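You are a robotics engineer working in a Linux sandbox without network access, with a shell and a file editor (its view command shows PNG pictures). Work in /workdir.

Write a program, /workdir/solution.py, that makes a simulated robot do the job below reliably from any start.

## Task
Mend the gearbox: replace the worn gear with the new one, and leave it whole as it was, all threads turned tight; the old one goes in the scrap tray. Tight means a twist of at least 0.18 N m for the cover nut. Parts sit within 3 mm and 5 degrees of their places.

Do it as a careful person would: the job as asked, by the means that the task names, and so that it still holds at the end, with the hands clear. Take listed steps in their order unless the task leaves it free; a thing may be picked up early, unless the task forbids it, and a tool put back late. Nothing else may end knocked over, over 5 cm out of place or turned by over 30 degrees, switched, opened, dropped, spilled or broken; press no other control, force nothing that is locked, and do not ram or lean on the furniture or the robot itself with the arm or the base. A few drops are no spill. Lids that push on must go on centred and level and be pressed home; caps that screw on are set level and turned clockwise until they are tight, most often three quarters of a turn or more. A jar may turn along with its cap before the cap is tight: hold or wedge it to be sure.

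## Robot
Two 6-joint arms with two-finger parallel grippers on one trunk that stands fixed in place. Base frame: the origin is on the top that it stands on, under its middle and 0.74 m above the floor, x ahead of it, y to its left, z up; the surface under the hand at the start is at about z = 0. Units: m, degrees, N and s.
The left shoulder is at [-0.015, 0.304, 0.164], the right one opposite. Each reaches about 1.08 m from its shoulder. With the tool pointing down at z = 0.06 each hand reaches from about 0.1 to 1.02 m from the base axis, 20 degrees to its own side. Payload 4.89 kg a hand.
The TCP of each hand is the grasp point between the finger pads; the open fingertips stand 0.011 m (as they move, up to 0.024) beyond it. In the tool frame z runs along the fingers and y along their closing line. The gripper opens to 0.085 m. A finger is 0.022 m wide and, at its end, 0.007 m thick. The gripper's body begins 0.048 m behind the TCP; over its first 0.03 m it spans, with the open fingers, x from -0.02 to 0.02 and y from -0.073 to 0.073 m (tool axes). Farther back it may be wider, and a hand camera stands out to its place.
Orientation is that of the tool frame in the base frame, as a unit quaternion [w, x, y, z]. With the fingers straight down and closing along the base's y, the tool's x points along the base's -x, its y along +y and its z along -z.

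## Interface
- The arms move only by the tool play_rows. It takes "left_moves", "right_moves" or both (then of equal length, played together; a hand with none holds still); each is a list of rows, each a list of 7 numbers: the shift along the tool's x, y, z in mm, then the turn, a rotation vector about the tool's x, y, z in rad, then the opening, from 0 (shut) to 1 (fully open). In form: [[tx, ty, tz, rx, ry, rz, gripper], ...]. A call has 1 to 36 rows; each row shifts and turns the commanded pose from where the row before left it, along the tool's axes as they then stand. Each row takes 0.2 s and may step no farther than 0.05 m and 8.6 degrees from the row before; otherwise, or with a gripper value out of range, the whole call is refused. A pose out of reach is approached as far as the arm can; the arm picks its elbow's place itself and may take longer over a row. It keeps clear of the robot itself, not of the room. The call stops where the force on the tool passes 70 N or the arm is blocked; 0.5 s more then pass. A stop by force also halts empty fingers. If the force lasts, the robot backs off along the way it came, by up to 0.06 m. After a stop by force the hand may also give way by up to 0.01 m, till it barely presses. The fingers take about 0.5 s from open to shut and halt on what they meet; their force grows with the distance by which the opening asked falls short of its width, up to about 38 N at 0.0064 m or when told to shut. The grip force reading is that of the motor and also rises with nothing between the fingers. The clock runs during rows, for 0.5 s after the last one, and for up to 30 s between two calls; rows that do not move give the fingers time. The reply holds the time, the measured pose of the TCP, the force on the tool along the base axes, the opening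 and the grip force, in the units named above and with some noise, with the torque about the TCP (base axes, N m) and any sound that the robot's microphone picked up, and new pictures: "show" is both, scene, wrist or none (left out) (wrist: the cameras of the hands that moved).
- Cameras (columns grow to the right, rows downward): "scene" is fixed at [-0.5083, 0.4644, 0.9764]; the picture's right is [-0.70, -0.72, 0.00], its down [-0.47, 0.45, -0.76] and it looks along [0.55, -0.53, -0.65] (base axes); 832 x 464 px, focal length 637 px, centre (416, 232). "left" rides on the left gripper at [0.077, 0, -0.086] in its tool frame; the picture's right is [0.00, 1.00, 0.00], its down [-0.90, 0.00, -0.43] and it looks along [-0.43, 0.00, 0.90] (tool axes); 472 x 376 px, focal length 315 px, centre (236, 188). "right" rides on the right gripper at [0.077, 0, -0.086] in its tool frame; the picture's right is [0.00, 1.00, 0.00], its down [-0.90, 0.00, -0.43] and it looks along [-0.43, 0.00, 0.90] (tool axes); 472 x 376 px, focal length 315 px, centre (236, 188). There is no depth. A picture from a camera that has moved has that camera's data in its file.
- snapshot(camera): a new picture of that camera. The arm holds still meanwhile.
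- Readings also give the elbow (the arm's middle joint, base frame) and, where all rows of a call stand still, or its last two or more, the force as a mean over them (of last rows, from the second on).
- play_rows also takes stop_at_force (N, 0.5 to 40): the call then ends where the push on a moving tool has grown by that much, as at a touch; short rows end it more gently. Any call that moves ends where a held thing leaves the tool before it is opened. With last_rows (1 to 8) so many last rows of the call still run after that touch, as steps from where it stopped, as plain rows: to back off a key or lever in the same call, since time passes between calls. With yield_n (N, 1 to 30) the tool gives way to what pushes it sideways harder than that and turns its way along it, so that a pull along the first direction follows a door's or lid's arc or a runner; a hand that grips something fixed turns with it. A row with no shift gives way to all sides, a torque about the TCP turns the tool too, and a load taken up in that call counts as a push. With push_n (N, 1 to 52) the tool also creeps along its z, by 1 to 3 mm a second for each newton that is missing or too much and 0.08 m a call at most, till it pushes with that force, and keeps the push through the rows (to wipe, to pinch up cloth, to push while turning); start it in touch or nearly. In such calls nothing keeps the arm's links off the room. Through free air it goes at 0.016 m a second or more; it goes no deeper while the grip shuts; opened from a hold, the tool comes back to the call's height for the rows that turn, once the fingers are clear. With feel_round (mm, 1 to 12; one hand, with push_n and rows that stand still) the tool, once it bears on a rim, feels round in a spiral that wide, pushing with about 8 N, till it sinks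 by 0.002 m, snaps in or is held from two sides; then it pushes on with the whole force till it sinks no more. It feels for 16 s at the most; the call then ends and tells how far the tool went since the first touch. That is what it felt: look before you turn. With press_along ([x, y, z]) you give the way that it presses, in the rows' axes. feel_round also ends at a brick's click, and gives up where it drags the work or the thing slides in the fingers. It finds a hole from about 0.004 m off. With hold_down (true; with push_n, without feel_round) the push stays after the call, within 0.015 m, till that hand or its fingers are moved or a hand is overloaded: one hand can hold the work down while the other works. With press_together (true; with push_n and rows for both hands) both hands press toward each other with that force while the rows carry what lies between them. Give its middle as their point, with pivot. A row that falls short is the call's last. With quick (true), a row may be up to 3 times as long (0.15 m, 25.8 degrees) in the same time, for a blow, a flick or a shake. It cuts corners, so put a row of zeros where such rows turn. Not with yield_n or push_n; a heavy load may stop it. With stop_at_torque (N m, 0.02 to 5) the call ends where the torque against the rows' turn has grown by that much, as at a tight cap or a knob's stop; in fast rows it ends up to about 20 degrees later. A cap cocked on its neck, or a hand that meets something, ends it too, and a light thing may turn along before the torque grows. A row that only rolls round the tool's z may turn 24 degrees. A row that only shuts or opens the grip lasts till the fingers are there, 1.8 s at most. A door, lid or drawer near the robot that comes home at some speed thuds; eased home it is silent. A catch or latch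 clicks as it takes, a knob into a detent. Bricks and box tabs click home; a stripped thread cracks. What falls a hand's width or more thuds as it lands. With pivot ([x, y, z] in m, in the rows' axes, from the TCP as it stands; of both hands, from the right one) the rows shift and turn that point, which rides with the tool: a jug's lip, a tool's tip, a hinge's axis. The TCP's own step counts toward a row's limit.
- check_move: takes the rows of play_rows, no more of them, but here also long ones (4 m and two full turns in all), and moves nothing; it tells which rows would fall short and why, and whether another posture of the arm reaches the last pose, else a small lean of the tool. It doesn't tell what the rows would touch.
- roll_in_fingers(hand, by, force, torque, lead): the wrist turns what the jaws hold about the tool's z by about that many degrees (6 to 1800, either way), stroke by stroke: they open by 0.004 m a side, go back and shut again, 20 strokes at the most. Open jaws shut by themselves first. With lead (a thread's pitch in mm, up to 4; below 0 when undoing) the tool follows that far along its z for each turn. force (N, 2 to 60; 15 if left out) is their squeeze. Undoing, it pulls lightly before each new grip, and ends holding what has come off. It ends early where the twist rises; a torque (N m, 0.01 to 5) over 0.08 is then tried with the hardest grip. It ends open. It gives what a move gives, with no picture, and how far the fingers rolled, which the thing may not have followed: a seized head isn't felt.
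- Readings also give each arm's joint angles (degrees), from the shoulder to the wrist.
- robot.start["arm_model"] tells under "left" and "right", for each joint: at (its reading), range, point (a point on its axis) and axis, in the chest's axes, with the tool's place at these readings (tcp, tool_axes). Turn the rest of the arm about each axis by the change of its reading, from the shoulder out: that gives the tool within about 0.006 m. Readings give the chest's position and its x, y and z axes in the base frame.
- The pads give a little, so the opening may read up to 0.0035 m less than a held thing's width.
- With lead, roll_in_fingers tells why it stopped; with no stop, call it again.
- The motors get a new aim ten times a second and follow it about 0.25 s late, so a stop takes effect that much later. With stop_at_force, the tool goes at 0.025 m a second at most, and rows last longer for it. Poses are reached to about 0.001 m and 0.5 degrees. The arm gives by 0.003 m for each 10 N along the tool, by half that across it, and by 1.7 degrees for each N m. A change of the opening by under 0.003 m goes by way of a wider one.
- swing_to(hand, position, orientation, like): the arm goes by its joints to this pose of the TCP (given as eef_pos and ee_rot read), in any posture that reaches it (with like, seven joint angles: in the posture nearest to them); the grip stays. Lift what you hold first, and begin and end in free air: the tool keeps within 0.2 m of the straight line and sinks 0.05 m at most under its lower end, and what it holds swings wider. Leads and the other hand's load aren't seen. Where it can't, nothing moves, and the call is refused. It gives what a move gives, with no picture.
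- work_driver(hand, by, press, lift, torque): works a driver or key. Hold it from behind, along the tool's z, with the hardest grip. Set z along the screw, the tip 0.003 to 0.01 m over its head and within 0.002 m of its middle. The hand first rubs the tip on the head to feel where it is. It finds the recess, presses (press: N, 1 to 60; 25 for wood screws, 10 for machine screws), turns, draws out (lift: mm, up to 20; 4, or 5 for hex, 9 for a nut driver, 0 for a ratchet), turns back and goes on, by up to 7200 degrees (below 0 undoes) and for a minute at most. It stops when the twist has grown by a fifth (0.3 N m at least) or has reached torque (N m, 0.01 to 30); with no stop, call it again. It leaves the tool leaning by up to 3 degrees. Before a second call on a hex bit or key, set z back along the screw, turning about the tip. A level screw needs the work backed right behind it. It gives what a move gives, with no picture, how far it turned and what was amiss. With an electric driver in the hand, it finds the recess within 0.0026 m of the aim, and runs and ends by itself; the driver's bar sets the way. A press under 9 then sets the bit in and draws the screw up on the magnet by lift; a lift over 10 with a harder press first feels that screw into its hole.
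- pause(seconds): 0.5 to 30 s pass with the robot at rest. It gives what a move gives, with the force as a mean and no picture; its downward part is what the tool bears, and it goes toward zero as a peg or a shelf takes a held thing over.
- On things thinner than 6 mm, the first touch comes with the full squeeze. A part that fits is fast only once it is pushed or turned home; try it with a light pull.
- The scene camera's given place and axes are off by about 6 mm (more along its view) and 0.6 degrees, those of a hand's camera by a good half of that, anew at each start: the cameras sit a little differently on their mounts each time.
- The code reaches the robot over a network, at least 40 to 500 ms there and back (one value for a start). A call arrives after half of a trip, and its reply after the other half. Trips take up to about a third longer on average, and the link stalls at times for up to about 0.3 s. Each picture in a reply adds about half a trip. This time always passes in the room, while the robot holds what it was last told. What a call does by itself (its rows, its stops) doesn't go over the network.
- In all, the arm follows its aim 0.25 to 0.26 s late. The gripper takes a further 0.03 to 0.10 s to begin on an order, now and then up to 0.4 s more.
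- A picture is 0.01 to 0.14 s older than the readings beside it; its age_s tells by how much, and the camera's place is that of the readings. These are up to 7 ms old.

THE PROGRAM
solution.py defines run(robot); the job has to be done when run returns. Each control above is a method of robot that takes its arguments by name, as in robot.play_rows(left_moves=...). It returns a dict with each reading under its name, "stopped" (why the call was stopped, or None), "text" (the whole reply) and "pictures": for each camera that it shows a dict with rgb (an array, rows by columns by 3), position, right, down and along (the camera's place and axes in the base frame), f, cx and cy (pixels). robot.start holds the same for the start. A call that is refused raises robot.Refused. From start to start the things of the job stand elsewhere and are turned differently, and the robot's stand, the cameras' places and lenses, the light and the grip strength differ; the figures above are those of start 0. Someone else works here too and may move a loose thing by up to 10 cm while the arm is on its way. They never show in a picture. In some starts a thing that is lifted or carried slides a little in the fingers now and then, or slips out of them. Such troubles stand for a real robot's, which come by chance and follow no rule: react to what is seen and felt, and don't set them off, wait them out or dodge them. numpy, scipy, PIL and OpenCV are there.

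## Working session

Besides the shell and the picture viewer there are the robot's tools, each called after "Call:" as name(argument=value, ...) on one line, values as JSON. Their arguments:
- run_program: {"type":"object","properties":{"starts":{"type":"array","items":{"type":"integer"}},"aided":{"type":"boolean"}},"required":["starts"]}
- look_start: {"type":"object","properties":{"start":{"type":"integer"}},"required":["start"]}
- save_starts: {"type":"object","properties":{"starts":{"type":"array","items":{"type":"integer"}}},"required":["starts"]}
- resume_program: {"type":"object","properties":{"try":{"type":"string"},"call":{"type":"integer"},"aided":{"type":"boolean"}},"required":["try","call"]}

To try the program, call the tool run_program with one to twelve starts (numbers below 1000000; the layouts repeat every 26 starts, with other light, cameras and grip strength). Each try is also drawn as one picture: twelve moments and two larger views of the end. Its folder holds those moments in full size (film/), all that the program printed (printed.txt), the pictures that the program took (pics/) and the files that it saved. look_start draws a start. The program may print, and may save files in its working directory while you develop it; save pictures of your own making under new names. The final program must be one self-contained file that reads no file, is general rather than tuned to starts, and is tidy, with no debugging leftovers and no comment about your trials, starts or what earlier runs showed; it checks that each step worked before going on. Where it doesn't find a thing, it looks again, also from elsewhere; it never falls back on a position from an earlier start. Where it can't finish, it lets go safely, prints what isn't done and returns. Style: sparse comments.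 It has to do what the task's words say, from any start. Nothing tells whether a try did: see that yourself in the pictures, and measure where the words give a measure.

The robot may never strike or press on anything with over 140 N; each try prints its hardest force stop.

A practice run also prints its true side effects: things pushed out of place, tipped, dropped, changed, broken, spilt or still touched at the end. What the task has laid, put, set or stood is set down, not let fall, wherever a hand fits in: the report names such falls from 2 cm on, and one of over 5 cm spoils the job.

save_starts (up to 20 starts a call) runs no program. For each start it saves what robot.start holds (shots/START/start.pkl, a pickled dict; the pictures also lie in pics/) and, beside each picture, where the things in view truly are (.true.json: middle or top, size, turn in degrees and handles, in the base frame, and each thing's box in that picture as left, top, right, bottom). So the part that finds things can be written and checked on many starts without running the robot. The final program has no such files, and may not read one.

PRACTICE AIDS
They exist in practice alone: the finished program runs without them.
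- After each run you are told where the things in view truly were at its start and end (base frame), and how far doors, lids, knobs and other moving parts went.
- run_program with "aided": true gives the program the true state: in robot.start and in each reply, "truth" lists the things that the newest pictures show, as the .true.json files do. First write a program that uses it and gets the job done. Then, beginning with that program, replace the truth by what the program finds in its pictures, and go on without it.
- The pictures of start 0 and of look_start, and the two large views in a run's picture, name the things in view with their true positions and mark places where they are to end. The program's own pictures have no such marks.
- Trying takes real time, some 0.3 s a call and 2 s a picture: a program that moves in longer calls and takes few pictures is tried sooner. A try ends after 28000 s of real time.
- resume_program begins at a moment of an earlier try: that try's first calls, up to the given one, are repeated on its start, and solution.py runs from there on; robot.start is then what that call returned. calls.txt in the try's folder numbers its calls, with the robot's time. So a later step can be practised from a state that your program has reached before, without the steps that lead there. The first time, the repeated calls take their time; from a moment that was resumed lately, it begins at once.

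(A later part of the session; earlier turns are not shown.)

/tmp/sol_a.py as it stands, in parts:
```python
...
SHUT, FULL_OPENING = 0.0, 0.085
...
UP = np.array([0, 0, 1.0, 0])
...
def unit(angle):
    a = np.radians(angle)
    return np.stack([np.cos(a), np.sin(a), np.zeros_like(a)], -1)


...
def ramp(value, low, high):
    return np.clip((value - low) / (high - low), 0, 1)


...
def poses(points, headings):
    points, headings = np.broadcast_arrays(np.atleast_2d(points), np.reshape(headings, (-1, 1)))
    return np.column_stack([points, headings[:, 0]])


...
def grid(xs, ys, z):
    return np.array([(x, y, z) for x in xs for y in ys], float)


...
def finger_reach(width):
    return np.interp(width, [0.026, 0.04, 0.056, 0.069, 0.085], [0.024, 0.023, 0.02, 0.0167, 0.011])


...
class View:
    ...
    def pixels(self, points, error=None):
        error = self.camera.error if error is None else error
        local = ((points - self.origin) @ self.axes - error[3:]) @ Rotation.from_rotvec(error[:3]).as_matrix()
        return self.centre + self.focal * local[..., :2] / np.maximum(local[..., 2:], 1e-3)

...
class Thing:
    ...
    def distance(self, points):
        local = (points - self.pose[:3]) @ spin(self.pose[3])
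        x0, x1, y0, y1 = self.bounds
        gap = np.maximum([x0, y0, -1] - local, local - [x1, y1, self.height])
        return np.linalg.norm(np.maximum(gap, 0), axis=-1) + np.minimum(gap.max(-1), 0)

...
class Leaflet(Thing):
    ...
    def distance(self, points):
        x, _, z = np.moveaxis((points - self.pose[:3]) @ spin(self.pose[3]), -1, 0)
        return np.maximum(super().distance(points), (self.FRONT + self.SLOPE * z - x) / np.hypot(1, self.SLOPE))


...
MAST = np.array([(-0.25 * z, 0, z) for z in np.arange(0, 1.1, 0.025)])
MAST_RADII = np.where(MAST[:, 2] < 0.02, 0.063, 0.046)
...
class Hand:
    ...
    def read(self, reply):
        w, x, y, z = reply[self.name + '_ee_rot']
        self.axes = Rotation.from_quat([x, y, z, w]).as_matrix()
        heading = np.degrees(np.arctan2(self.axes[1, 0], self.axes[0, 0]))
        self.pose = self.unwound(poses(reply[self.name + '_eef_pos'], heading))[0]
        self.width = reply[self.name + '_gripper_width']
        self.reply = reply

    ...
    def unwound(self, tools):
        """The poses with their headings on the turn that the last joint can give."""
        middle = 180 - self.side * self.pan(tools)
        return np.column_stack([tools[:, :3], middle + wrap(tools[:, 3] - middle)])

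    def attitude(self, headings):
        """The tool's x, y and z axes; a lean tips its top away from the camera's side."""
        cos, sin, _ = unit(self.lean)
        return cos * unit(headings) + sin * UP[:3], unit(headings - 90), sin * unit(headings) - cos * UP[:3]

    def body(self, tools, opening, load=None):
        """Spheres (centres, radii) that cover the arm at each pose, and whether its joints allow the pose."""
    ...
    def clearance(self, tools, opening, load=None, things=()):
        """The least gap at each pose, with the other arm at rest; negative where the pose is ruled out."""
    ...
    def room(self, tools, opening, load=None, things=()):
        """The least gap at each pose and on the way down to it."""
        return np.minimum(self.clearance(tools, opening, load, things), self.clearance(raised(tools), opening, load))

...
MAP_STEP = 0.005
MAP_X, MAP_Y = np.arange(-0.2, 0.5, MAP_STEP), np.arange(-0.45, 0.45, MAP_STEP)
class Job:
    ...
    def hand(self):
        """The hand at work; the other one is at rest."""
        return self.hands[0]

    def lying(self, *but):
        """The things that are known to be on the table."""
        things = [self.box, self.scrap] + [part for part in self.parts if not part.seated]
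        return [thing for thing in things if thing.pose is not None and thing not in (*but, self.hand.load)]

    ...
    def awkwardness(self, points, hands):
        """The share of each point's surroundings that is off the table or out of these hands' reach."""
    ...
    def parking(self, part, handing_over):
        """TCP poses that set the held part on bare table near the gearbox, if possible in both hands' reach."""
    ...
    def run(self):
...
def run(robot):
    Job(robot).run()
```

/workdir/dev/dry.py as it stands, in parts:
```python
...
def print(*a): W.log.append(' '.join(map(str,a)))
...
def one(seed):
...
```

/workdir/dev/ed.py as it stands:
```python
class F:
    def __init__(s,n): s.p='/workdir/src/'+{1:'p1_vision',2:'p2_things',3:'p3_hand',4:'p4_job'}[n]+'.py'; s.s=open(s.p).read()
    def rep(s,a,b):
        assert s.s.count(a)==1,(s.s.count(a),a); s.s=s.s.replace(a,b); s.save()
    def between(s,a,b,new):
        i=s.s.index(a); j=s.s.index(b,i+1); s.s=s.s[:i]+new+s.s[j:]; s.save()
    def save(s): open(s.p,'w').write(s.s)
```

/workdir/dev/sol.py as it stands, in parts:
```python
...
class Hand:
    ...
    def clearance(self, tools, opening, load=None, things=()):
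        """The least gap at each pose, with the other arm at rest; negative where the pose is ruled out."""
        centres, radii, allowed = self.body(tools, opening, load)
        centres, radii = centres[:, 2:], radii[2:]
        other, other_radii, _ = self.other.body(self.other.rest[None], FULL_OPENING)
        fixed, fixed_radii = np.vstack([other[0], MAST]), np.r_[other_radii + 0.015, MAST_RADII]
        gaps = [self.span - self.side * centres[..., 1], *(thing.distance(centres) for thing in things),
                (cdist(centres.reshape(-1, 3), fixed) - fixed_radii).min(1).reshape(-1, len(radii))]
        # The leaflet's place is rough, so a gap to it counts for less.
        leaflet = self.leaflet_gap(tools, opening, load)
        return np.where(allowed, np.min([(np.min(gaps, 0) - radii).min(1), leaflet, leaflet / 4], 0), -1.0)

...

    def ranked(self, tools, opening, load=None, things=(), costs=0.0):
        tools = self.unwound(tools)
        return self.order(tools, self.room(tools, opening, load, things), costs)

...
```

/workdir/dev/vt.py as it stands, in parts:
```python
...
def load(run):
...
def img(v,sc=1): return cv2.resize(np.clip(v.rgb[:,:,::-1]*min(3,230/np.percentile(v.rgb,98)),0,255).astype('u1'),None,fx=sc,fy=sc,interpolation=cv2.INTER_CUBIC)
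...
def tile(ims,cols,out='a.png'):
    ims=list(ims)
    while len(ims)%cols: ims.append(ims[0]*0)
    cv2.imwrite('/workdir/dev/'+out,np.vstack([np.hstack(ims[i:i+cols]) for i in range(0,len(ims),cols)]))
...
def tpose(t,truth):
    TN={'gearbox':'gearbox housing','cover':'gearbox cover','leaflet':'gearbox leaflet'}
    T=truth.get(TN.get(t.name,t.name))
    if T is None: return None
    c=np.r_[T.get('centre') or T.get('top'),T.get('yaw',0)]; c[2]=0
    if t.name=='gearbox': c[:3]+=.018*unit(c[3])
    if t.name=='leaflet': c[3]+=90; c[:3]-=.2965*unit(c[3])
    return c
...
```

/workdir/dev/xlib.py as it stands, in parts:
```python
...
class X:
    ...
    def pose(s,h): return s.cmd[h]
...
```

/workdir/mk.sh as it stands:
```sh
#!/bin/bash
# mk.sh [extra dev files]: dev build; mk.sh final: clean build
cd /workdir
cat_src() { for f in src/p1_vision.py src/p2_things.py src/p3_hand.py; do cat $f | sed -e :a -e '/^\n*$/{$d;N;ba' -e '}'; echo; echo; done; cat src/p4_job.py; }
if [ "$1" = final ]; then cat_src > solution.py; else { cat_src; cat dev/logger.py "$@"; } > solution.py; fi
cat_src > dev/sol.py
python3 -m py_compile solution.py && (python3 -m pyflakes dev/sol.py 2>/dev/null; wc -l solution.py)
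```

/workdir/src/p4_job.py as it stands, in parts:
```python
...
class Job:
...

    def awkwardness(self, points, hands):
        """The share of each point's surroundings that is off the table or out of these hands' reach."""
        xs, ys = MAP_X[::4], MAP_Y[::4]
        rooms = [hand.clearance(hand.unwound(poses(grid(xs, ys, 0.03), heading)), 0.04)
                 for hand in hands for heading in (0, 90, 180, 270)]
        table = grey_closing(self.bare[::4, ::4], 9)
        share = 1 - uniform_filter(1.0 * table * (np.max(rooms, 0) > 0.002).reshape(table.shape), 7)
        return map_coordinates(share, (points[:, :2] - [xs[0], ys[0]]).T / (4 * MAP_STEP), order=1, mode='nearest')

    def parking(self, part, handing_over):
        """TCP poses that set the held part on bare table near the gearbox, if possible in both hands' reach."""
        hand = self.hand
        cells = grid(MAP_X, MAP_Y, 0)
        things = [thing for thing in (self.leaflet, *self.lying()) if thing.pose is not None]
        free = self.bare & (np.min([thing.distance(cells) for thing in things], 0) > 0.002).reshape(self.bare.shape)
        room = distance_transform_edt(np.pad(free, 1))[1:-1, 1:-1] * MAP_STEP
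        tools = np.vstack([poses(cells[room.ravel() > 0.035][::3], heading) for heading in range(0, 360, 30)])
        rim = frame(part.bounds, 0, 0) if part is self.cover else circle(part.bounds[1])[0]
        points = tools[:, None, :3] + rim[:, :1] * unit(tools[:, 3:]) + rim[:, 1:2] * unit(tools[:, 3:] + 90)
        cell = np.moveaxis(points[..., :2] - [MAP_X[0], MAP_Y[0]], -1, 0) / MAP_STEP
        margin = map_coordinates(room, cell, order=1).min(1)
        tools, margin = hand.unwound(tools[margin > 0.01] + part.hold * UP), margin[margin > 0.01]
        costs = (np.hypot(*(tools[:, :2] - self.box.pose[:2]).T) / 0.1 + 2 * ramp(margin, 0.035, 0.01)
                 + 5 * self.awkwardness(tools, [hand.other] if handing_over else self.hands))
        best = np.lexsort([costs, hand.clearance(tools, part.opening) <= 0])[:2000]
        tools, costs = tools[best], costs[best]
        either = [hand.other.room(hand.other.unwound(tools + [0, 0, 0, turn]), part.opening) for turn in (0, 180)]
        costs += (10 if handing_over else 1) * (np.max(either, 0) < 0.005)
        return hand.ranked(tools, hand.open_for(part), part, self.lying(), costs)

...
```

Call:
run_program(starts=[221,222,215,214,223,224], aided=true)

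```text
start 221: the program ran to its end; ended at 700 s after 341 calls; force stops 0; side effects: none; picture: runs/028_start221/film.png
truly, at the start (base frame, m): gearbox housing middle [0.133, 0.006, 0.029], turned 94.0 degrees; new gear middle [0.082, -0.273, 0.009], turned -129.0 degrees; gearbox cover middle [0.132, 0.024, 0.04], turned 94.0 degrees; cover nut middle [0.132, 0.024, 0.054], turned 94.0 degrees; scrap tray top [0.074, 0.216, 0.004], turned 75.0 degrees
truly, at the end (base frame, m): gearbox housing middle [0.133, 0.006, 0.029], turned 94.0 degrees; new gear middle [0.134, -0.002, 0.028], turned -153.0 degrees; idler gear middle [0.132, 0.024, 0.035], turned 78.0 degrees; gearbox cover middle [0.132, 0.025, 0.039], turned 94.0 degrees; cover nut middle [0.132, 0.024, 0.054], turned -84.0 degrees; worn gear middle [0.075, 0.216, 0.013], turned 89.0 degrees; scrap tray top [0.074, 0.216, 0.004], turned 75.0 degrees; scrap tray middle [0.074, 0.216, 0.006], turned 75.0 degrees; spares tray middle [0.057, -0.185, 0.006], turned 88.0 degrees; gearbox leaflet middle [-0.217, -0.001, 0.133], turned 79.0 degrees
The cover nut is tight at 0.36 N m.
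The gearbox is mended.
clock 699.5 calls 341 cpu 35

start 222: the program ran to its end; ended at 862 s after 407 calls; force stops 0; side effects: none; picture: runs/028_start222/film.png
truly, at the start (base frame, m): gearbox housing middle [0.126, 0.095, 0.029], turned -81.0 degrees; new gear middle [0.24, 0.171, 0.009], turned 127.0 degrees; gearbox cover middle [0.128, 0.077, 0.04], turned -81.0 degrees; cover nut middle [0.128, 0.077, 0.054], turned -81.0 degrees; scrap tray top [0.165, -0.104, 0.004], turned -100.0 degrees; gearbox leaflet middle [0.418, 0.128, 0.133], turned -94.0 degrees; white patch lead middle [0.385, 0.51, 0.003]; yellow patch lead middle [0.385, 0.54, 0.003]; blue patch lead middle [0.385, 0.57, 0.003]; white jack plug middle [0.538, 0.511, 0.006], turned -90.0 degrees; yellow jack plug middle [0.538, 0.541, 0.006], turned -90.0 degrees; blue jack plug middle [0.538, 0.571, 0.006], turned -90.0 degrees; spares tray middle [0.192, 0.314, 0.006], turned -95.0 degrees; scrap tray middle [0.165, -0.104, 0.006], turned -100.0 degrees
truly, at the end (base frame, m): gearbox housing middle [0.123, 0.096, 0.029], turned -82.0 degrees; gearbox cover middle [0.126, 0.078, 0.039], turned -82.0 degrees; cover nut middle [0.126, 0.078, 0.054], turned -28.0 degrees; worn gear middle [0.161, -0.108, 0.013], turned -159.0 degrees; scrap tray top [0.165, -0.104, 0.004], turned -101.0 degrees; scrap tray middle [0.165, -0.104, 0.006], turned -101.0 degrees; gearbox leaflet middle [0.418, 0.128, 0.133], turned -94.0 degrees; spares tray middle [0.192, 0.314, 0.006], turned -95.0 degrees; red jack plug middle [0.232, -0.331, 0.006], turned -90.0 degrees
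Trouble: the worn gear slipped out of the fingers.
The cover nut is tight at 0.39 N m.
The gearbox is mended.
clock 861.8 calls 407 cpu 91

start 215: the program ran to its end; ended at 608 s after 340 calls; force stops 0; side effects: none; picture: runs/028_start215/film.png
truly, at the start (base frame, m): gearbox housing middle [0.129, 0.007, 0.029], turned 107.0 degrees; new gear middle [0.016, -0.241, 0.013], turned 102.0 degrees; gearbox cover middle [0.124, 0.024, 0.04], turned 107.0 degrees; cover nut middle [0.124, 0.024, 0.054], turned 107.0 degrees; scrap tray top [0.023, 0.227, 0.004], turned 114.0 degrees
truly, at the end (base frame, m): gearbox housing middle [0.129, 0.007, 0.029], turned 108.0 degrees; new gear middle [0.132, -0.001, 0.028], turned 33.0 degrees; idler gear middle [0.123, 0.024, 0.035], turned -102.0 degrees; gearbox cover middle [0.123, 0.024, 0.039], turned 108.0 degrees; cover nut middle [0.123, 0.024, 0.054], turned -122.0 degrees; worn gear middle [0.021, 0.226, 0.013], turned 104.0 degrees; scrap tray top [0.023, 0.228, 0.004], turned 114.0 degrees; scrap tray middle [0.023, 0.228, 0.006], turned 114.0 degrees; spares tray middle [0.038, -0.2, 0.006], turned 92.0 degrees; gearbox leaflet middle [-0.231, -0.011, 0.133], turned 91.0 degrees
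The cover nut is tight at 0.35 N m.
The gearbox is mended.
clock 608.1 calls 340 cpu 46

start 214: the program ran to its end; ended at 621 s after 332 calls; force stops 0; side effects: none; picture: runs/028_start214/film.png
truly, at the start (base frame, m): gearbox housing middle [0.166, -0.003, 0.029], turned 98.0 degrees; new gear middle [0.029, -0.159, 0.013], turned 124.0 degrees; gearbox cover middle [0.164, 0.015, 0.04], turned 98.0 degrees; cover nut middle [0.164, 0.015, 0.054], turned 98.0 degrees; scrap tray top [0.036, 0.221, 0.004], turned 102.0 degrees
truly, at the end (base frame, m): gearbox housing middle [0.165, -0.001, 0.029], turned 98.0 degrees; gearbox cover middle [0.162, 0.017, 0.039], turned 98.0 degrees; cover nut middle [0.162, 0.017, 0.054], turned -91.0 degrees; worn gear middle [0.035, 0.225, 0.013], turned 105.0 degrees; scrap tray top [0.036, 0.221, 0.004], turned 102.0 degrees; scrap tray middle [0.036, 0.221, 0.006], turned 102.0 degrees; spares tray middle [0.054, -0.198, 0.006], turned 88.0 degrees; gearbox leaflet middle [-0.204, 0.006, 0.133], turned 76.0 degrees
The cover nut is tight at 0.30 N m.
The gearbox is mended.
clock 621.0 calls 332 cpu 45

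start 223: the program ran to its end; ended at 671 s after 361 calls; force stops 0; side effects: none; picture: runs/028_start223/film.png
truly, at the start (base frame, m): gearbox housing middle [0.109, 0.038, 0.029], turned -89.0 degrees; new gear middle [0.246, 0.129, 0.009], turned -123.0 degrees; gearbox cover middle [0.109, 0.02, 0.04], turned -89.0 degrees; cover nut middle [0.109, 0.02, 0.054], turned -89.0 degrees; white jack plug middle [0.538, 0.461, 0.006], turned -90.0 degrees; yellow jack plug middle [0.538, 0.491, 0.006], turned -90.0 degrees; gearbox leaflet middle [0.444, 0.008, 0.133], turned -90.0 degrees; blue jack plug middle [0.538, 0.521, 0.006], turned -90.0 degrees; white patch lead middle [0.385, 0.46, 0.003]; yellow patch lead middle [0.385, 0.49, 0.003]; blue patch lead middle [0.385, 0.52, 0.003]; red jack plug middle [0.538, -0.381, 0.006], turned -90.0 degrees; green jack plug middle [0.538, -0.409, 0.006], turned -90.0 degrees; red patch lead middle [0.385, -0.38, 0.003]; green patch lead middle [0.385, -0.41, 0.003]
truly, at the end (base frame, m): gearbox housing middle [0.107, 0.038, 0.029], turned -90.0 degrees; gearbox cover middle [0.107, 0.021, 0.039], turned -90.0 degrees; cover nut middle [0.107, 0.02, 0.054], turned -38.0 degrees; worn gear middle [0.137, -0.167, 0.013], turned -89.0 degrees; scrap tray top [0.138, -0.168, 0.004], turned -81.0 degrees; scrap tray middle [0.138, -0.168, 0.006], turned -81.0 degrees; spares tray middle [0.142, 0.244, 0.006], turned -91.0 degrees; gearbox leaflet middle [0.444, 0.008, 0.133], turned -90.0 degrees; red jack plug middle [0.232, -0.381, 0.006], turned -90.0 degrees; green jack plug middle [0.232, -0.409, 0.006], turned -90.0 degrees
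Trouble: the fingers missed the new gear.
The cover nut is tight at 0.30 N m.
The gearbox is mended.
clock 670.9 calls 361 cpu 58

start 224: the program ran to its end; ended at 718 s after 385 calls; force stops 0; side effects: none; picture: runs/028_start224/film.png
truly, at the start (base frame, m): gearbox housing middle [0.219, -0.018, 0.029], turned -93.0 degrees; new gear middle [0.032, 0.171, 0.009], turned 77.0 degrees; gearbox cover middle [0.218, -0.036, 0.04], turned -93.0 degrees; cover nut middle [0.218, -0.036, 0.054], turned -93.0 degrees; scrap tray top [0.198, -0.223, 0.004], turned -81.0 degrees; gearbox leaflet middle [0.456, 0.013, 0.133], turned -102.0 degrees; green patch lead middle [0.385, -0.46, 0.003]; white jack plug middle [0.538, 0.411, 0.006], turned -90.0 degrees; yellow jack plug middle [0.538, 0.441, 0.006], turned -90.0 degrees
truly, at the end (base frame, m): gearbox housing middle [0.218, -0.017, 0.029], turned -94.0 degrees; gearbox cover middle [0.217, -0.035, 0.039], turned -94.0 degrees; cover nut middle [0.217, -0.035, 0.054], turned -55.0 degrees; worn gear middle [0.199, -0.224, 0.013], turned -84.0 degrees; scrap tray top [0.198, -0.223, 0.004], turned -81.0 degrees; gearbox leaflet middle [0.456, 0.013, 0.133], turned -102.0 degrees; scrap tray middle [0.198, -0.223, 0.006], turned -81.0 degrees; spares tray middle [0.175, 0.186, 0.006], turned -103.0 degrees; red jack plug middle [0.232, -0.431, 0.006], turned -90.0 degrees; red patch lead middle [0.385, -0.43, 0.003]; green jack plug middle [0.232, -0.459, 0.006], turned -90.0 degrees; green patch lead middle [0.385, -0.46, 0.003]
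Trouble: the cover nut slipped out of the fingers.
The cover nut is tight at 0.28 N m.
The gearbox is mended.
clock 718.0 calls 385 cpu 58
```

```bash
cd /workdir; cat /tmp/dry_a.txt; cat dev/logger.py | head -110; grep -n -i "trouble" -B6 -A22 runs/028_start222/trace.txt | cut -c1-170 | head -60
```

```text
# ---- dev only
import pickle as _pk, time as _tm, traceback as _tb, builtins as _bi
np.set_printoptions(precision=1, suppress=True, linewidth=200)
LOG = dict(views=[], truth={}, states=[])
_out = open('trace.txt', 'w', buffering=1)
def note(*a): _bi.print(*a, file=_out)
def print(*a): _bi.print(*a); note('!!', *a)
mm = lambda p: None if p is None else np.asarray(p) * [1000, 1000, 1000, 1][:len(p)]
class Proxy:
    def __init__(s, r): s.r = r; s.start = r.start; s.Refused = r.Refused; s.n = 0; s.clock = 0; s.see(r.start)
    def see(s, L):
        for t in L.get('truth') or []: LOG['truth'][t['name']] = t
    def check_move(s, **k):
        L = s.r.check_move(**k); s.n += 1
        if 'fall short' in L['text']: note('   #%d check' % s.n, L['text'][:200])
        return L
    def play_rows(s, **k):
        L = s.r.play_rows(**k); s.n += 1; s.see(L); s.clock = L['clock']
        h = 'left' if 'left_moves' in k else 'right'; q = L[h + '_ee_rot']; R = Rotation.from_quat(q[1:] + q[:1]).as_matrix()
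        ex = ' | '.join(l for l in L['text'].split('\n') if l and not l.startswith(('clock', 'left_', 'right_', 'chest', 'left joints', 'right joints', 'head pan')) and 'truth' not in l[:10])
        note('   #%d %.0fs %s r%d' % (s.n, L['clock'], h[0], len(k[h + '_moves'])), ','.join('%s=%s' % (a[:7], b) for a, b in k.items() if 'moves' not in a), mm(L[h + '_eef_pos']), 'az%.1f' % np.degrees(np.arctan2(R[1, 0], R[0, 0])), 't%.1f' % np.degrees(np.arccos(min(1, -R[2, 2]))),
             'F', L.get(h + '_mean force') or L[h + '_force'], 'T', L[h + '_ft_torque'][2], 'w%.1f' % (L[h + '_gripper_width'] * 1000), ex[:150])
        if 'leant' in ex or 'blocked' in ex: print('LEAN', s.n, ex[:120])
        return L
def _wrap(cls, name, after=None):
    f = getattr(cls, name)
    def g(self, *a, **k):
        if after is None: note(name, *[getattr(x, 'name', '') for x in a])
        r = f(self, *a, **k)
        if after: after(self, r, *a)
        return r
    setattr(cls, name, g)
TN = {'gearbox': 'gearbox housing', 'cover': 'gearbox cover', 'leaflet': 'gearbox leaflet', 'idler': 'idler gear'}
def tpose(t):
    T = LOG['truth'].get(TN.get(t.name, t.name)) or next((v for k, v in LOG['truth'].items() if t.name in k), None)
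    if T is None: return None
    c = np.r_[T.get('centre') or T.get('top'), T.get('yaw', 0)]
    if t.name == 'gearbox': c[:3] += .018 * unit(c[3])
    if t.name == 'leaflet': c[3] += 90; c[:3] -= .2965 * unit(c[3])
    return c
def _seen(kind):
    def f(t, r, *a):
        T = tpose(t); note('  >', kind, t.name, r, mm(t.pose), *(['err', mm(t.pose - T)[[0, 1]], '%.1f' % wrap(t.pose[3] - T[3])] if T is not None and t.pose is not None else []))
    return f
for _n in ('use', 'survey', 'calibrate', 'locate', 'approach', 'grasp', 'lift', 'unscrew', 'park', 'set_down', 'insert', 'start_thread', 'recover', 'rescue'):
    if hasattr(Job, _n): _wrap(Job, _n)
for _c in (Nut, Cover, Gear): _wrap(_c, 'in_seat', lambda t, r, *a: note('  > in_seat', t.name, r))
_wrap(Thing, 'spot', _seen('spot'))
for _c in (Thing, Gear, Tray): _wrap(_c, 'measure', _seen('measure'))
def _v(h, v):
    P = h.reply['pictures'][h.name]
    LOG['views'].append(dict(n=h.robot.n, hand=h.name, pic={**P, 'rgb': None}, png=cv2.imencode('.png', P['rgb'])[1], tool=h.pose, w=h.width, load=h.load and h.load.name, err=h.camera.error.copy(), wood=h.camera.wood, truth=h.reply.get('truth')))
_wrap(Hand, 'view', _v)
def _held(h, v):
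    T = h.load and next((t for t in h.reply.get('truth') or [] if t['name'] == TN.get(h.load.name, h.load.name)), None)
    if T: note('  > held', h.load.name, mm(spin(h.pose[3]).T @ (np.array(T['centre']) - h.pose[:3]) + [0, 0, h.load.hold - h.load.height / 2]), 'tilt', T['tilt'], 'model', mm(h.load_offset[:2]))
_wrap(Hand, 'view', _held)
_m, _fo, _ft = match, fit_outline, fit_teeth
def match(*a):
    r = _m(*a); note('    match %.2f' % r[0]); return r
def fit_outline(views, *a, **k):
    r = _fo(views, *a, **k); note('    outline %.2f' % r[1], *(['CAL', np.degrees(views[0].camera.error[:3]).round(2).tolist(), views[0].camera.error[3:] * 1000] if k else [])); return r
def fit_teeth(*a):
    r = _ft(*a); note('    teeth %.2f' % r[1], mm(r[0])); return r
_att = Job.attempt
def _attempt(self, step, *a):
    rb = self.hand.robot
    for h in self.hands: h.robot = None; h.reply = {k: v for k, v in h.reply.items() if k != 'pictures'}
    LOG['states'].append((rb.n, step.__name__, [x.name for x in a], _dump(self)))
    for h in self.hands: h.robot = rb
    note('== STEP', step.__name__, *[x.name for x in a], 'after call', rb.n, 'clock', rb.clock)
    return _att(self, step, *a)
Job.attempt = _attempt
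def _dump(j):
    return dict(order=[h.name for h in j.hands], bare=None if j.bare is None else j.bare.copy(), undone=j.undone,
                cams={h.name: copy.deepcopy(vars(h.camera)) for h in j.hands}, opening={h.name: (h.opening, h.span, h.resting) for h in j.hands},
                things={t.name: (None if t.pose is None else t.pose.copy(), getattr(t, 'seated', None)) for t in (j.leaflet, j.box, j.scrap, *j.parts)})
def main(job): job.run()
def run(robot):
    rb = Proxy(robot); t0 = _tm.process_time()
    try: main(Job(rb))
    except Exception: print(_tb.format_exc()[-900:])
    print('clock', rb.clock, 'calls', rb.n, 'cpu %.0f' % (_tm.process_time() - t0))
    LOG['start'] = {k: v for k, v in robot.start.items() if k != 'pictures'}
    _pk.dump(LOG, open('log.pkl', 'wb'))
_see = Proxy.see; FIRST = {}; TOLD = {}
def see(s, L):
    _see(s, L)
    for t in L.get('truth') or []:
        if 'leaflet' in t['name'] or 'spares' in t['name'] or 'scrap' in t['name']:
            c = np.array((t.get('centre') or t.get('top'))[:2]); c0 = FIRST.setdefault(t['name'], c)
            if np.hypot(*(c - c0)) > 0.005: print('MOVED', t['name'], 'by call', s.n, mm(c - c0)); FIRST[t['name']] = c
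Proxy.see = see
231-   #181 416s l r1  [122.9 102.1  50.9] az99.5 t0.2 F [0.3, 0.3, 0.4] T -0.01 w25.3 
232-   #182 418s l r2  [123.3 102.   51.4] az99.5 t0.2 F [1.76, 0.49, 0.98] T 0.02 w11.1 
233-lift worn gear
234-   #183 420s l r2 stop_at=9 [121.8 101.9  78.5] az99.5 t0.3 F [-1.3, -0.4, 0.2] T 0.0 w11.1 
235-set_down worn gear 
236-   #185 423s l r12  [150.3 -43.7  99.3] az99.7 t0.8 F [-0.2, 0.5, -0.2] T -0.01 w0.1 stopped in row 9 (left hand): the held thing left the tool; the commanded pose is
237:!! Trouble: the worn gear slipped out of the fingers.
238-recover
239-   #186 424s l r2  [150.3 -43.6  99.3] az99.7 t0.8 F [-0.09, -0.13, -0.11] T 0.01 w26.0 
240-locate worn gear
241-   #188 427s l r5 show=wrist [165.7 -99.1  99.7] az105.0 t0.2 F [0.2, 0.2, 0.3] T 0.01 w85.2 
242-    teeth 0.27 [147.  -31.6  10. ]
243-    teeth 0.57 [142.9 -18.9  10. ]
244-  > measure worn gear True [142.9 -18.9   0.    0. ] err [-0.1  0.1] 173.0
245-   #190 439s l r4 show=wrist [158.  -73.3  99.7] az105.0 t0.4 F [0.1, 0.6, 0.0] T -0.01 w85.2 
246-    teeth 0.65 [143.8 -20.2  10. ]
247-  > measure worn gear True [143.8 -20.2   0.    0. ] err [ 0.8 -1.2] 173.0
248-approach worn gear scrap tray
249-   #192 443s l r12 show=wrist [159.2 -59.3 380.8] az174.0 t0.3 F [-0.3, 0.3, 0.6] T -0.03 w0.0 
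250-    match 0.99
251-  > spot leaflet True [116. 144.   0. 357.] err [-6.2 -4.7] 1.0
252-locate worn gear
253-   #194 448s l r8 show=wrist [201.  -20.8  99.7] az179.7 t0.5 F [-1.1, -0.1, 0.1] T 0.02 w84.7 
254-    teeth 0.55 [144.4 -18.9  10. ]
255-  > measure worn gear True [144.4 -18.9   0.    0. ] err [1.4 0.1] 173.0
256-locate worn gear
257-   #196 451s l r4 show=wrist [202.4 -19.1 100.6] az180.0 t0.5 F [-0.6, 0.3, 1.2] T 0.02 w84.7 
258-    teeth 0.54 [144.3 -18.8  10. ]
259-  > measure worn gear True [144.3 -18.8   0.    0. ] err [1.3 0.2] 173.0
```

```bash
cd /workdir; ps aux | grep dry | head; sleep 240; cat /tmp/dry_a.txt
```

```text
agent    10054  0.0  0.0   4320  2668 ?        S    00:10   0:00 grep dry
```

```bash
cd /workdir; for r in 017 018 019 020 021 022 023 024 025 026 027 028; do n=$(ls -d runs/${r}_* 2>/dev/null | wc -l); echo "$r n=$n slips: $(cat runs/${r}_*/printed.txt 2>/dev/null | grep -o 'the [a-z ]* slipped' | sort | uniq -c | tr '\n' ';' | tr -s ' ') notdone: $(grep -l 'Not done' runs/${r}_*/printed.txt 2>/dev/null | sed 's/.*start//; s/\/.*//' | tr '\n' ' ')"; done; cat dev/m3.py; cat /tmp/dry_a.txt
```

```text
017 n=4 slips:  notdone: 
018 n=4 slips:  notdone: 58 
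019 n=7 slips:  notdone: 58 
020 n=10 slips:  6 the cover nut slipped; 5 the cover slipped; 2 the idler slipped; 2 the worn gear slipped; notdone: 80 82 87 92 
021 n=6 slips:  2 the cover slipped; notdone: 82 
022 n=8 slips:  1 the cover slipped; 1 the new gear slipped; notdone: 
023 n=12 slips:  1 the cover slipped; 1 the idler slipped; notdone: 
024 n=1 slips:  notdone: 
025 n=12 slips:  notdone: 
026 n=1 slips:  notdone: 
027 n=12 slips:  1 the idler slipped; notdone: 221 
028 n=6 slips:  1 the cover nut slipped; 1 the worn gear slipped; notdone: 
# forced drops near the gearbox
_rng = np.random.default_rng()
JOB = []; DROPPED = set(); CUR = [None]
_att2 = Job.attempt
def _att3(self, step, *a):
    JOB[:] = [self]; CUR[0] = (step.__name__, *[x.name for x in a]); return _att2(self, step, *a)
Job.attempt = _att3
_go = Hand.go; _play = Hand.play; ARM = [None]
P_DROP = 0.6
def go(self, goals, *a, **k):
    if self.load and CUR[0] not in DROPPED:
        DROPPED.add(CUR[0])
        if _rng.random() < P_DROP: ARM[0] = _rng.uniform(0.004, 0.07)
    try: return _go(self, goals, *a, **k)
    finally: ARM[0] = None
def play(self, rows, **k):
    if ARM[0] is None or len(rows) < 3: return _play(self, rows, **k)
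    job, dist, part = JOB[0], ARM[0], self.load; ARM[0] = None
    seat = part.seat_pose(job.box); p, R = self.pose[:3].copy(), self.axes.copy(); out = apart(p, seat) < 0.02
    for i, r in enumerate(rows):
        q = p + R @ np.array(r[:3]) / 1000
        if (apart(q, seat) > dist) == out:
            f = np.clip((dist - apart(p, seat)) / (apart(q, seat) - apart(p, seat) + 1e-9), 0, 1); break
        p, R = q, R @ Rotation.from_rotvec(r[3:6]).as_matrix()
    else: return _play(self, rows, **k)
    _play(self, rows[:i] + [[x * f for x in r[:6]] + [0.0]])
    self.load = None; self.opening = part.width + 0.012
    _play(self, [[x * 0.15 for x in r[:6]] + [self.opening / FULL_OPENING]] * 3)
    self.opening = SHUT; _play(self, [self.row()] * 2); here = self.pose.copy()
    _play(self, self.rows([here + 0.1 * UP]) + [self.row()], show='both')
    T = LOG['truth'].get(TN.get(part.name, part.name)); B = tpose(job.box)
    rel = spin(B[3]).T @ (np.array(T['centre']) - B[:3] * [1, 1, 0])
    print('DROP', *CUR[0], 'at %.0f' % (dist * 1000), 'box frame', mm(rel), 'tilt', T['tilt'])
    if T['tilt'] > 4 or T['centre'][2] > 0.015:
        LOG.setdefault('odd', []).append((len(LOG['views']), part.name, T, job.box.pose.copy(), [p.name for p in job.parts if p.seated]))
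        c = np.r_[T['centre'][:2], 0]
        for h in job.box.pose[3] + np.array([90, 270, 0, 180]):
            tools = poses(c - 0.02 * unit(h + np.array([0, 20, -20])) + [0, 0, 0.16], h + np.array([0, 20, -20]))
            if _go(self, self.ranked(tools, FULL_OPENING), FULL_OPENING, must=False, show='wrist') is not None: self.view()
        LOG['odd'][-1] += (len(LOG['views']),)
        _go(self, [here + 0.03 * UP], SHUT)
    _play(self, self.rows([here]))
    self.load = part
    raise Trouble(f'the {part.name} slipped out of the fingers')
Hand.go, Hand.play = go, play
_sight = Job.sightings; NS = {}
def sightings(self, thing):
    for k, _ in enumerate(_sight(self, thing)):
        if k == 1:
            NS[CUR[0]] = NS.get(CUR[0], 0) + 1
            if NS[CUR[0]] > 3: raise RuntimeError('fourth search')
        yield
Job.sightings = sightings
```

```bash
cd /workdir; grep -h -E "DROP|Not done|mended" runs/020_*/printed.txt | cut -c1-120; echo; cat runs/021_start82/printed.txt | cut -c1-150 | head -20; cat /tmp/dry_a.txt
```

```text
DROP take_off cover nut at 69 box frame [ 2.8 68.8  7. ] tilt 0
DROP take_off cover nut at 52 box frame [ 3.8 49.1  9. ] tilt 32
DROP take_off cover at 15 box frame [-26.7 -26.9  36. ] tilt 46
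DROP take_off cover nut at 57 box frame [ 9.7 93.5  7. ] tilt 180
DROP take_off cover at 43 box frame [ 62.4 125.1  15. ] tilt 172
DROP take_off idler at 57 box frame [ 65.4 -78.9   7. ] tilt 180
Not done: put on the idler; put on the cover; put on the cover nut; tighten the cover nut.
DROP take_off cover nut at 42 box frame [ 39.8 -91.1   7. ] tilt 180
Not done: find the things; take off the cover nut; take off the cover; take off the idler; put the worn gear in the scra
DROP take_off cover nut at 6 box frame [ 5.7 21.9 59. ] tilt 90
DROP take_off idler at 52 box frame [-29.3  52.1  14. ] tilt 22
Not done: put on the idler; put on the cover; put on the cover nut; tighten the cover nut.
DROP take_off cover nut at 67 box frame [17.7 64.2  7. ] tilt 0
DROP take_off cover at 5 box frame [ 22.9 -22.9  37. ] tilt 42
DROP take_off cover at 51 box frame [ 45.8 -83.8   8. ] tilt 180
DROP discard worn gear at 48 box frame [13.2 47.7 17. ] tilt 28
DROP take_off cover at 15 box frame [16.6 77.5 19. ] tilt 165
DROP discard worn gear at 67 box frame [39.3 35.5 23. ] tilt 22
Not done: put the worn gear in the scrap tray; put on the new gear; put on the idler; put on the cover; put on the cover

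Trouble: the fingers missed the cover.
Trouble: the cover is out of reach.
Trouble: the cover is out of reach.
Trouble: the cover is out of reach.
Trouble: the cover is out of reach.
Trouble: the cover is out of reach.
Not done: put on the cover; put on the cover nut; tighten the cover nut.
clock 581.6 calls 296 cpu 38
```

```bash
cd /workdir; sleep 120; cat /tmp/dry_a.txt; ps aux | grep dry.py | wc -l
```

```text
4
```

```bash
cd /workdir; cat > dev/t50.py <<'EOF'
exec(open('/workdir/dev/vt.py').read())
import glob
ims=[]
for r in sorted(glob.glob('/workdir/runs/020_start*')):
    try: d,V=load(r.split('/')[-1])
    except Exception as e: print(r,e); continue
    for o in d.get('odd',[]):
        a,name,T,_,_,b=o
        if T['tilt']<80: continue
        print(r[-10:],name,T['tilt'],T['centre'],b-a)
        for v in V[a:b][:2]:
            p=v.pixels(np.array(T['centre'])).astype(int); im=cv2.copyMakeBorder(img(v),200,200,200,200,0); s=130 if name=='cover' else 45
            ims.append(cv2.resize(im[p[1]+200-s:p[1]+200+s,p[0]+200-s:p[0]+200+s],(260,260),interpolation=cv2.INTER_CUBIC))
tile(ims,5)
EOF
python3 dev/t50.py
```

```text
20_start80 cover nut 180 [0.264, -0.047, 0.007] 4
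20_start80 cover 172 [0.287, -0.104, 0.015] 4
20_start80 idler 180 [0.084, -0.075, 0.007] 4
20_start81 cover nut 180 [0.18, -0.132, 0.007] 4
20_start86 cover nut 90 [0.195, -0.034, 0.059] 4
20_start90 cover 180 [0.081, -0.048, 0.008] 4
20_start92 cover 165 [0.206, 0.072, 0.019] 4
```

View /workdir/dev/a.png

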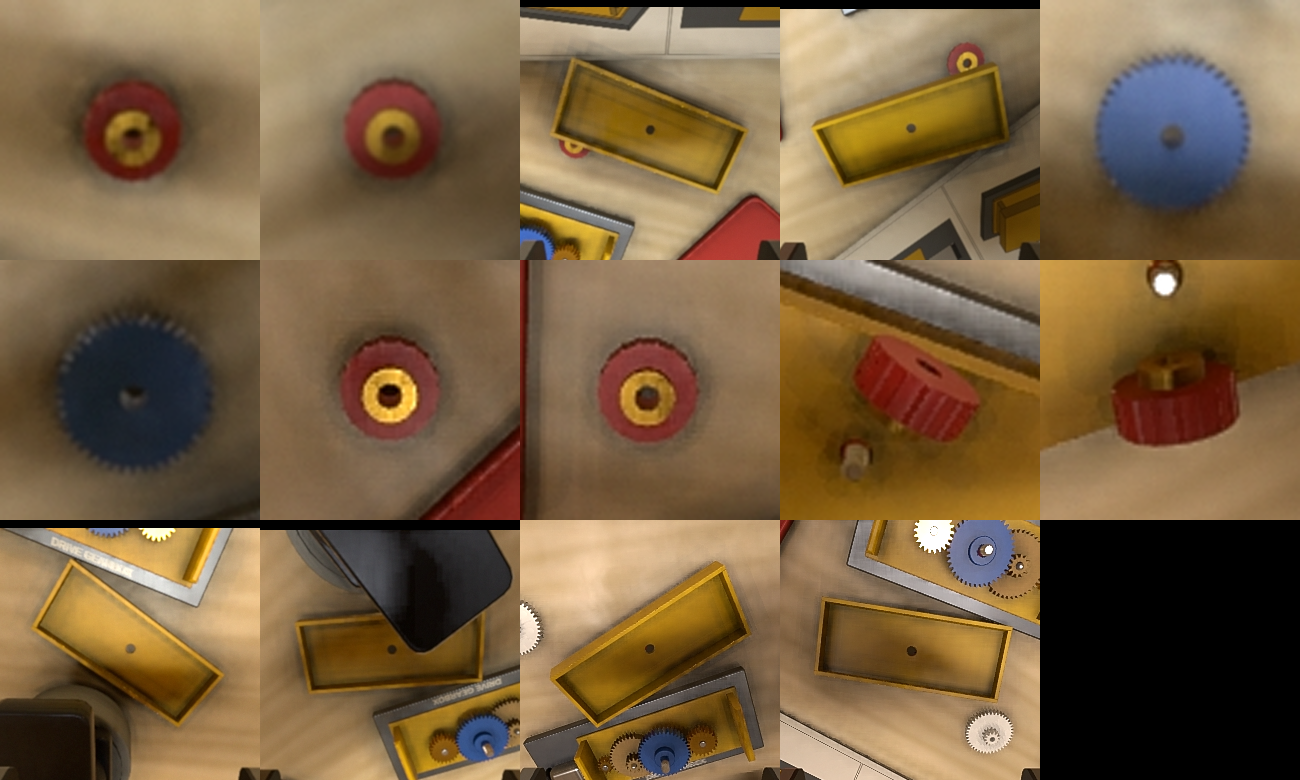

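```bash
cd /workdir; cat /tmp/dry_a.txt; ps aux | grep dry.py | cut -c1-90
```

```text
agent    10440  0.0  0.0   4320  2664 ?        S    00:20   0:00 grep dry.py
```

```bash
cd /workdir; cat /tmp/dry_a.txt; ps aux | grep dry.py | cut -c1-90; cat > dev/t51.py <<'EOF'
exec(open('/workdir/dev/vt.py').read())
LAY=pickle.load(open('/workdir/dev/lay2.pkl','rb'))
def pinching(hand,part,spots,slide,height):
    ahead,_,down=hand.attitude(spots[:,3]); over=.025 if part.name=='cover' else 0
    point=spots[:,:3]*[1,1,0]+slide*over*unit(spots[:,3])+height*UP[:3]
    return poses(point+.0036*ahead-(finger_reach(2*part.bounds[3])-.0052)*down,spots[:,3])
def troom(j,hand,part,spots,hi,lo):
    rooms=[]
    for hand.lean,slide in ((hi,-1),(25,-1),(-5,0),(lo,1)):
        rooms.append(hand.room(pinching(hand,part,spots,slide,.012),2*part.bounds[3]+.014,None,j.lying(part)))
    hand.lean=0; return np.min(rooms,0)
for s in range(26):
    st,tr,bare=LAY[s][0]; j=Job(types.SimpleNamespace(Refused=KeyError,start=st)); j.bare=bare
    for t in (j.leaflet,j.box,j.scrap,j.new): t.pose=tpose(t,tr)
    out=[]
    for part in (j.idler,j.cover):
        for k in range(2):
            h=j.hand; h.width=part.width; part.pose=np.zeros(4); h.load=part
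            T=np.array(j.parking(part,False)); h.load=None
            r=troom(j,h,part,T,55,-37) if len(T) else np.zeros(0)
            out.append('%s %4d/%4d/%4d'%(h.name[0],len(T),(r>0).sum(),(r>.008).sum())); j.hands.reverse()
    print(s,'%.2f %.2f'%tuple(h.span for h in j.hands),' | '.join(out))
EOF
OMP_NUM_THREADS=1 python3 dev/t51.py
```

```text
agent    10460  0.0  0.0   4320  2660 ?        S    00:21   0:00 grep dry.py
Still running in the background as job /tmp/bash_jobs.1000/78bb039b3f89 (pid 10455).
```

```bash
cd /workdir; free -m; ps aux --sort=-%mem | head -5 | cut -c1-160; cat /tmp/dry_a.txt; cat /tmp/bash_jobs.1000/78bb039b3f89/stdout | tail -28
```

```text
               total        used        free      shared  buff/cache   available
Mem:            3987        1465        2534          13         219        2521
Swap:              0           0           0
USER       PID %CPU %MEM    VSZ   RSS TTY      STAT START   TIME COMMAND
agent    10460  0.0  0.0   4320  2660 ?        S    00:21   0:00 grep dry.py
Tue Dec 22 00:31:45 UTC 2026
```

```bash
cd /workdir; pkill -f dev/dry.py; pkill -f t51.py; export OMP_NUM_THREADS=1; cat > /tmp/e.py <<'EOF'
exec(open('/workdir/dev/ed.py').read())
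f=F(4)
f.between("    def awkwardness(self, points, hands):","    def parking(",'''    def awkwardness(self, points, hands):
        """The share of each point's surroundings that is off the table or out of these hands' reach."""
        xs, ys = MAP_X[::4], MAP_Y[::4]
        table = grey_closing(self.bare[::4, ::4], 9)
        reached = np.any([hand.reaches(grid(xs, ys, 0.03)) for hand in hands], 0).reshape(table.shape)
        share = 1 - uniform_filter(1.0 * table * reached, 7)
        return map_coordinates(share, (points[:, :2] - [xs[0], ys[0]]).T / (4 * MAP_STEP), order=1, mode='nearest')

''')
f.rep('''        tools = np.vstack([poses(cells[room.ravel() > 0.035][::3], heading) for heading in range(0, 360, 30)])
''','''        cells = cells[room.ravel() > 0.035][::3] + [0, 0, part.hold]
        cells = cells[hand.reaches(cells)]
        tools = np.vstack([poses(cells, heading) for heading in range(0, 360, 30)])
''')
f.between("        tools, margin = hand.unwound(tools[margin > 0.01]","        tools, costs = tools[best]",'''        costs = (np.hypot(*(tools[:, :2] - self.box.pose[:2]).T) / 0.1 + 2 * ramp(margin, 0.035, 0.01)
                 + 5 * self.awkwardness(tools, [hand.other] if handing_over else self.hands))
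        best = [i for i in np.argsort(costs) if margin[i] > 0.01][:2000]
''')
f=F(3)
f.rep('''    def ranked(self''','''    def reaches(self, points):
        gaps = [self.clearance(self.unwound(poses(points, heading)), 0.04) for heading in (0, 90, 180, 270)]
        return np.max(gaps, 0) > 0.002

    def ranked(self''')
f.rep('''        centres, radii = centres[:, 2:], radii[2:]
        other, other_radii, _ = self.other.body(self.other.rest[None], FULL_OPENING)
        fixed, fixed_radii = np.vstack([other[0], MAST]), np.r_[other_radii + 0.015, MAST_RADII]
''','''        centres, radii = centres[:, 2:], radii[2:]
        other, other_radii, _ = self.other.body(self.other.rest[None], FULL_OPENING)
        fixed, fixed_radii = np.vstack([other[0], MAST]), np.r_[other_radii + 0.015, MAST_RADII]
''')
EOF
python3 /tmp/e.py; ./mk.sh; cat > /tmp/prof.py <<'EOF'
import sys,cProfile,pstats
sys.argv=[0,0,0,'0','0']; __name__='x'
exec(open('/workdir/dev/dry.py').read())
cProfile.run('r=one(59)','/tmp/p.out'); builtins.print(r[1]); pstats.Stats('/tmp/p.out').sort_stats('tottime').print_stats(8)
EOF
python3 /tmp/prof.py | cut -c1-150 | tail -18
```

```text
1474 solution.py
Tue Dec 22 00:32:27 2026    /tmp/p.out

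         796980 function calls (796962 primitive calls) in 17.196 seconds

   Ordered by: internal time
   List reduced from 440 to 8 due to restriction <8>

   ncalls  tottime  percall  cumtime  percall filename:lineno(function)
      376    5.421    0.014   14.933    0.040 <string>:599(clearance)
      376    4.638    0.012    4.638    0.012 {built-in method scipy.spatial._distance_pybind.cdist_euclidean}
    11200    1.230    0.000    1.230    0.000 {method 'reduce' of 'numpy.ufunc' objects}
     1346    1.181    0.001    2.983    0.002 <string>:565(body)
      804    0.600    0.001    1.329    0.002 <string>:311(distance)
    15282    0.347    0.000    0.879    0.000 <string>:38(unit)
      604    0.301    0.000    1.456    0.002 <string>:377(distance)
```

```bash
cd /workdir; export OMP_NUM_THREADS=1; sed -i 's/T=np.array(j.parking(part,False));/T=np.array(j.parking(part,False))[::4];/' dev/t51.py; timeout 560 python3 -u dev/t51.py
```

```text
0 0.51 0.62 l  463/  33/   6 | r  468/  20/   1 | l  405/  41/   4 | r  433/  22/   0
1 0.67 0.51 l  444/   6/   0 | r  448/   4/   0 | l  413/   8/   0 | r  251/   2/   0
2 0.51 0.51 l  408/   6/   0 | r  363/   1/   0 | l  410/   1/   0 | r  374/   0/   0
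3 0.51 0.53 l  456/   2/   0 | r  302/  26/   3 | l  439/   2/   0 | r  361/  13/   2
4 0.51 0.51 l  457/   2/   0 | r  343/  10/   0 | l  418/   0/   0 | r  398/   0/   0
5 0.51 0.62 l  451/  61/   8 | r  467/   8/   0 | l  424/  42/   0 | r  450/  11/   0
6 0.51 0.51 l  381/  46/  29 | r  370/  50/  34 | l  151/   0/   0 | r  143/   0/   0
7 0.51 0.51 l  329/  24/  15 | r  391/  48/  26 | l  201/   5/   2 | r   76/   7/   3
8 0.51 0.51 l  433/  21/   2 | r  455/   2/   0 | l  423/  22/   0 | r  445/   3/   0
9 0.51 0.51 l  349/   0/   0 | r  327/   6/   0 | l  408/   0/   0 | r  449/   0/   0
10 0.51 0.65 l  459/   7/   4 | r  453/  17/   8 | l  441/   9/   2 | r  474/  12/   0
11 0.51 0.54 l  393/  23/   2 | r  442/   2/   0 | l  411/  19/   0 | r  436/   0/   0
12 0.51 0.51 l  374/   7/   0 | r  435/   1/   0 | l  379/   3/   0 | r  423/   6/   0
13 0.51 0.51 l  364/  52/  32 | r  363/  46/  36 | l  147/   0/   0 | r   45/   0/   0
14 0.58 0.51 l  449/  14/   1 | r  446/  17/   0 | l  466/  11/   0 | r  414/  20/   0
15 0.51 0.51 l  453/  62/  17 | r  458/  41/   6 | l  445/  81/   8 | r  453/  20/   0
16 0.51 0.51 l  373/   3/   0 | r  314/   1/   0 | l  388/   0/   0 | r  346/   0/   0
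17 0.51 0.65 l  438/  13/   1 | r  437/  34/   2 | l  253/   3/   0 | r  451/   6/   0
18 0.51 0.59 l  458/   4/   0 | r  450/  24/   3 | l  425/  22/   0 | r  415/  29/   3
19 0.51 0.55 l  352/   0/   0 | r  332/   0/   0 | l  372/   0/   0 | r  362/   0/   0
20 0.51 0.52 l  372/   6/   1 | r  305/   3/   0 | l  357/   0/   0 | r  358/   0/   0
21 0.51 0.51 l  411/   1/   0 | r  229/   0/   0 | l  407/   0/   0 | r  301/   0/   0
22 0.70 0.51 l  448/   4/   0 | r  433/  10/   0 | l  428/   1/   0 | r  320/   6/   0
23 0.51 0.51 l  344/   1/   0 | r  401/   6/   1 | l  370/   0/   0 | r  402/   0/   0
24 0.60 0.51 l  445/   8/   0 | r  426/   9/   0 | l  437/   4/   0 | r  431/   0/   0
25 0.51 0.51 l  426/  41/  10 | r  447/  10/   1 | l  424/  21/   0 | r  452/   6/   0
```

```bash
cd /workdir; export OMP_NUM_THREADS=1; cat > dev/t52.py <<'EOF'
exec(open('/workdir/dev/t51.py').read().split('for s in range(26)')[0].replace('(25,-1),(-5,0)','(hi/3+lo/6,0)'))
from multiprocessing import Pool
def f(s):
    st,tr,bare=LAY[s][0]; j=Job(types.SimpleNamespace(Refused=KeyError,start=st)); j.bare=bare
    for t in (j.leaflet,j.box,j.scrap,j.new): t.pose=tpose(t,tr)
    cells=grid(MAP_X,MAP_Y,0); free=bare&(np.min([t.distance(cells) for t in (j.leaflet,*j.lying())],0)>.002).reshape(bare.shape)
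    room=distance_transform_edt(np.pad(free,1))[1:-1,1:-1]*MAP_STEP; c=cells.reshape(*bare.shape,3)[::4,::4][room[::4,::4]>.035]
    out=[]
    for hi,lo in ((55,-37),(46,-46),(65,-27)):
        n=[]
        for k in range(2):
            h=j.hand; cc=c[h.reaches(c+[0,0,.03])]; T=h.unwound(np.vstack([poses(cc,a) for a in range(0,360,30)])); r=troom(j,h,j.idler,T,hi,lo); n.append('%d/%d'%((r>0).sum(),(r>.008).sum())); j.hands.reverse()
        out.append(' '.join('%7s'%x for x in n))
    return '%2d '%s+' | '.join(out)
with Pool(2) as p: print('\n'.join(p.map(f,range(26))))
EOF
timeout 560 python3 -u dev/t52.py
```

```text
 0    93/8  106/13 |   111/4  106/10 |    65/6    92/7
 1    36/1     9/0 |    47/3     6/0 |    21/0     6/0
 2     9/0     3/0 |     6/0     1/0 |    11/0     2/0
 3    22/2   58/12 |    23/0   90/15 |    15/0   62/14
 4    11/0    23/0 |    16/0    22/0 |     9/0    18/2
 5    78/9    64/3 |    97/6    70/6 |    49/4    35/3
 6   47/34   56/37 |   52/34   62/23 |   59/39   67/50
 7   66/48   59/42 |   71/39   60/24 |   87/61   80/57
 8    37/2    16/0 |    44/0    19/0 |    27/3    13/0
 9     0/0    14/1 |     0/0    22/0 |     1/0     7/1
10   70/10   83/19 |    74/9   97/22 |   73/14    47/4
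11    36/4    26/2 |    54/0    29/1 |    19/0    22/1
12    17/0    22/3 |    19/0    34/0 |     4/0    21/1
13   59/45   39/32 |   67/39   51/20 |   70/53   51/32
14   75/12    66/3 |  102/18    71/0 |    30/2   48/11
15  148/23    97/9 |  167/20  102/10 |    76/7    61/2
16    13/2    13/0 |    20/0    17/4 |     7/0    18/1
17    26/2   63/10 |    40/0   77/13 |    21/2   50/10
18    63/0  108/25 |    66/2  161/41 |    57/3   98/21
19     5/0     4/0 |     0/0     1/0 |     0/0     7/0
20    17/2    13/0 |    23/0    18/0 |     8/0    12/1
21     1/0     4/0 |     0/0     0/0 |     0/0     1/0
22    43/7    16/0 |   66/11    19/0 |    17/0    13/2
23     4/0    21/3 |    16/1    23/3 |     3/0    20/2
24    31/2    14/0 |    49/6    10/0 |    21/4     8/0
25    66/6    33/0 |    85/2    35/0 |    39/4    30/2
```

```bash
cd /workdir; export OMP_NUM_THREADS=1; cat > /tmp/e.py <<'EOF'
exec(open('/workdir/dev/ed.py').read())
f=F(3)
f.rep('''                (cdist(centres.reshape(-1, 3), fixed) - fixed_radii).min(1).reshape(-1, len(radii))]''',
'''                np.transpose([(cdist(ball, fixed) - fixed_radii).min(1) for ball in centres.swapaxes(0, 1)])]''')
EOF
python3 /tmp/e.py; ./mk.sh; python3 /tmp/prof.py | cut -c1-150 | tail -16; cp -r src dev/src_028; (nohup python3 dev/dry.py 104 182 .25 .08 > /tmp/dry_a.txt 2>&1 &)
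```

```text
1474 solution.py
         962788 function calls (962770 primitive calls) in 8.857 seconds

   Ordered by: internal time
   List reduced from 441 to 8 due to restriction <8>

   ncalls  tottime  percall  cumtime  percall filename:lineno(function)
    12928    2.155    0.000    2.156    0.000 {built-in method scipy.spatial._distance_pybind.cdist_euclidean}
    23752    1.059    0.000    1.059    0.000 {method 'reduce' of 'numpy.ufunc' objects}
     1346    0.874    0.001    2.213    0.002 <string>:565(body)
      804    0.729    0.001    1.406    0.002 <string>:311(distance)
      376    0.601    0.002    7.048    0.019 <string>:599(clearance)
      604    0.356    0.001    1.561    0.003 <string>:377(distance)
    15282    0.258    0.000    0.650    0.000 <string>:38(unit)
```

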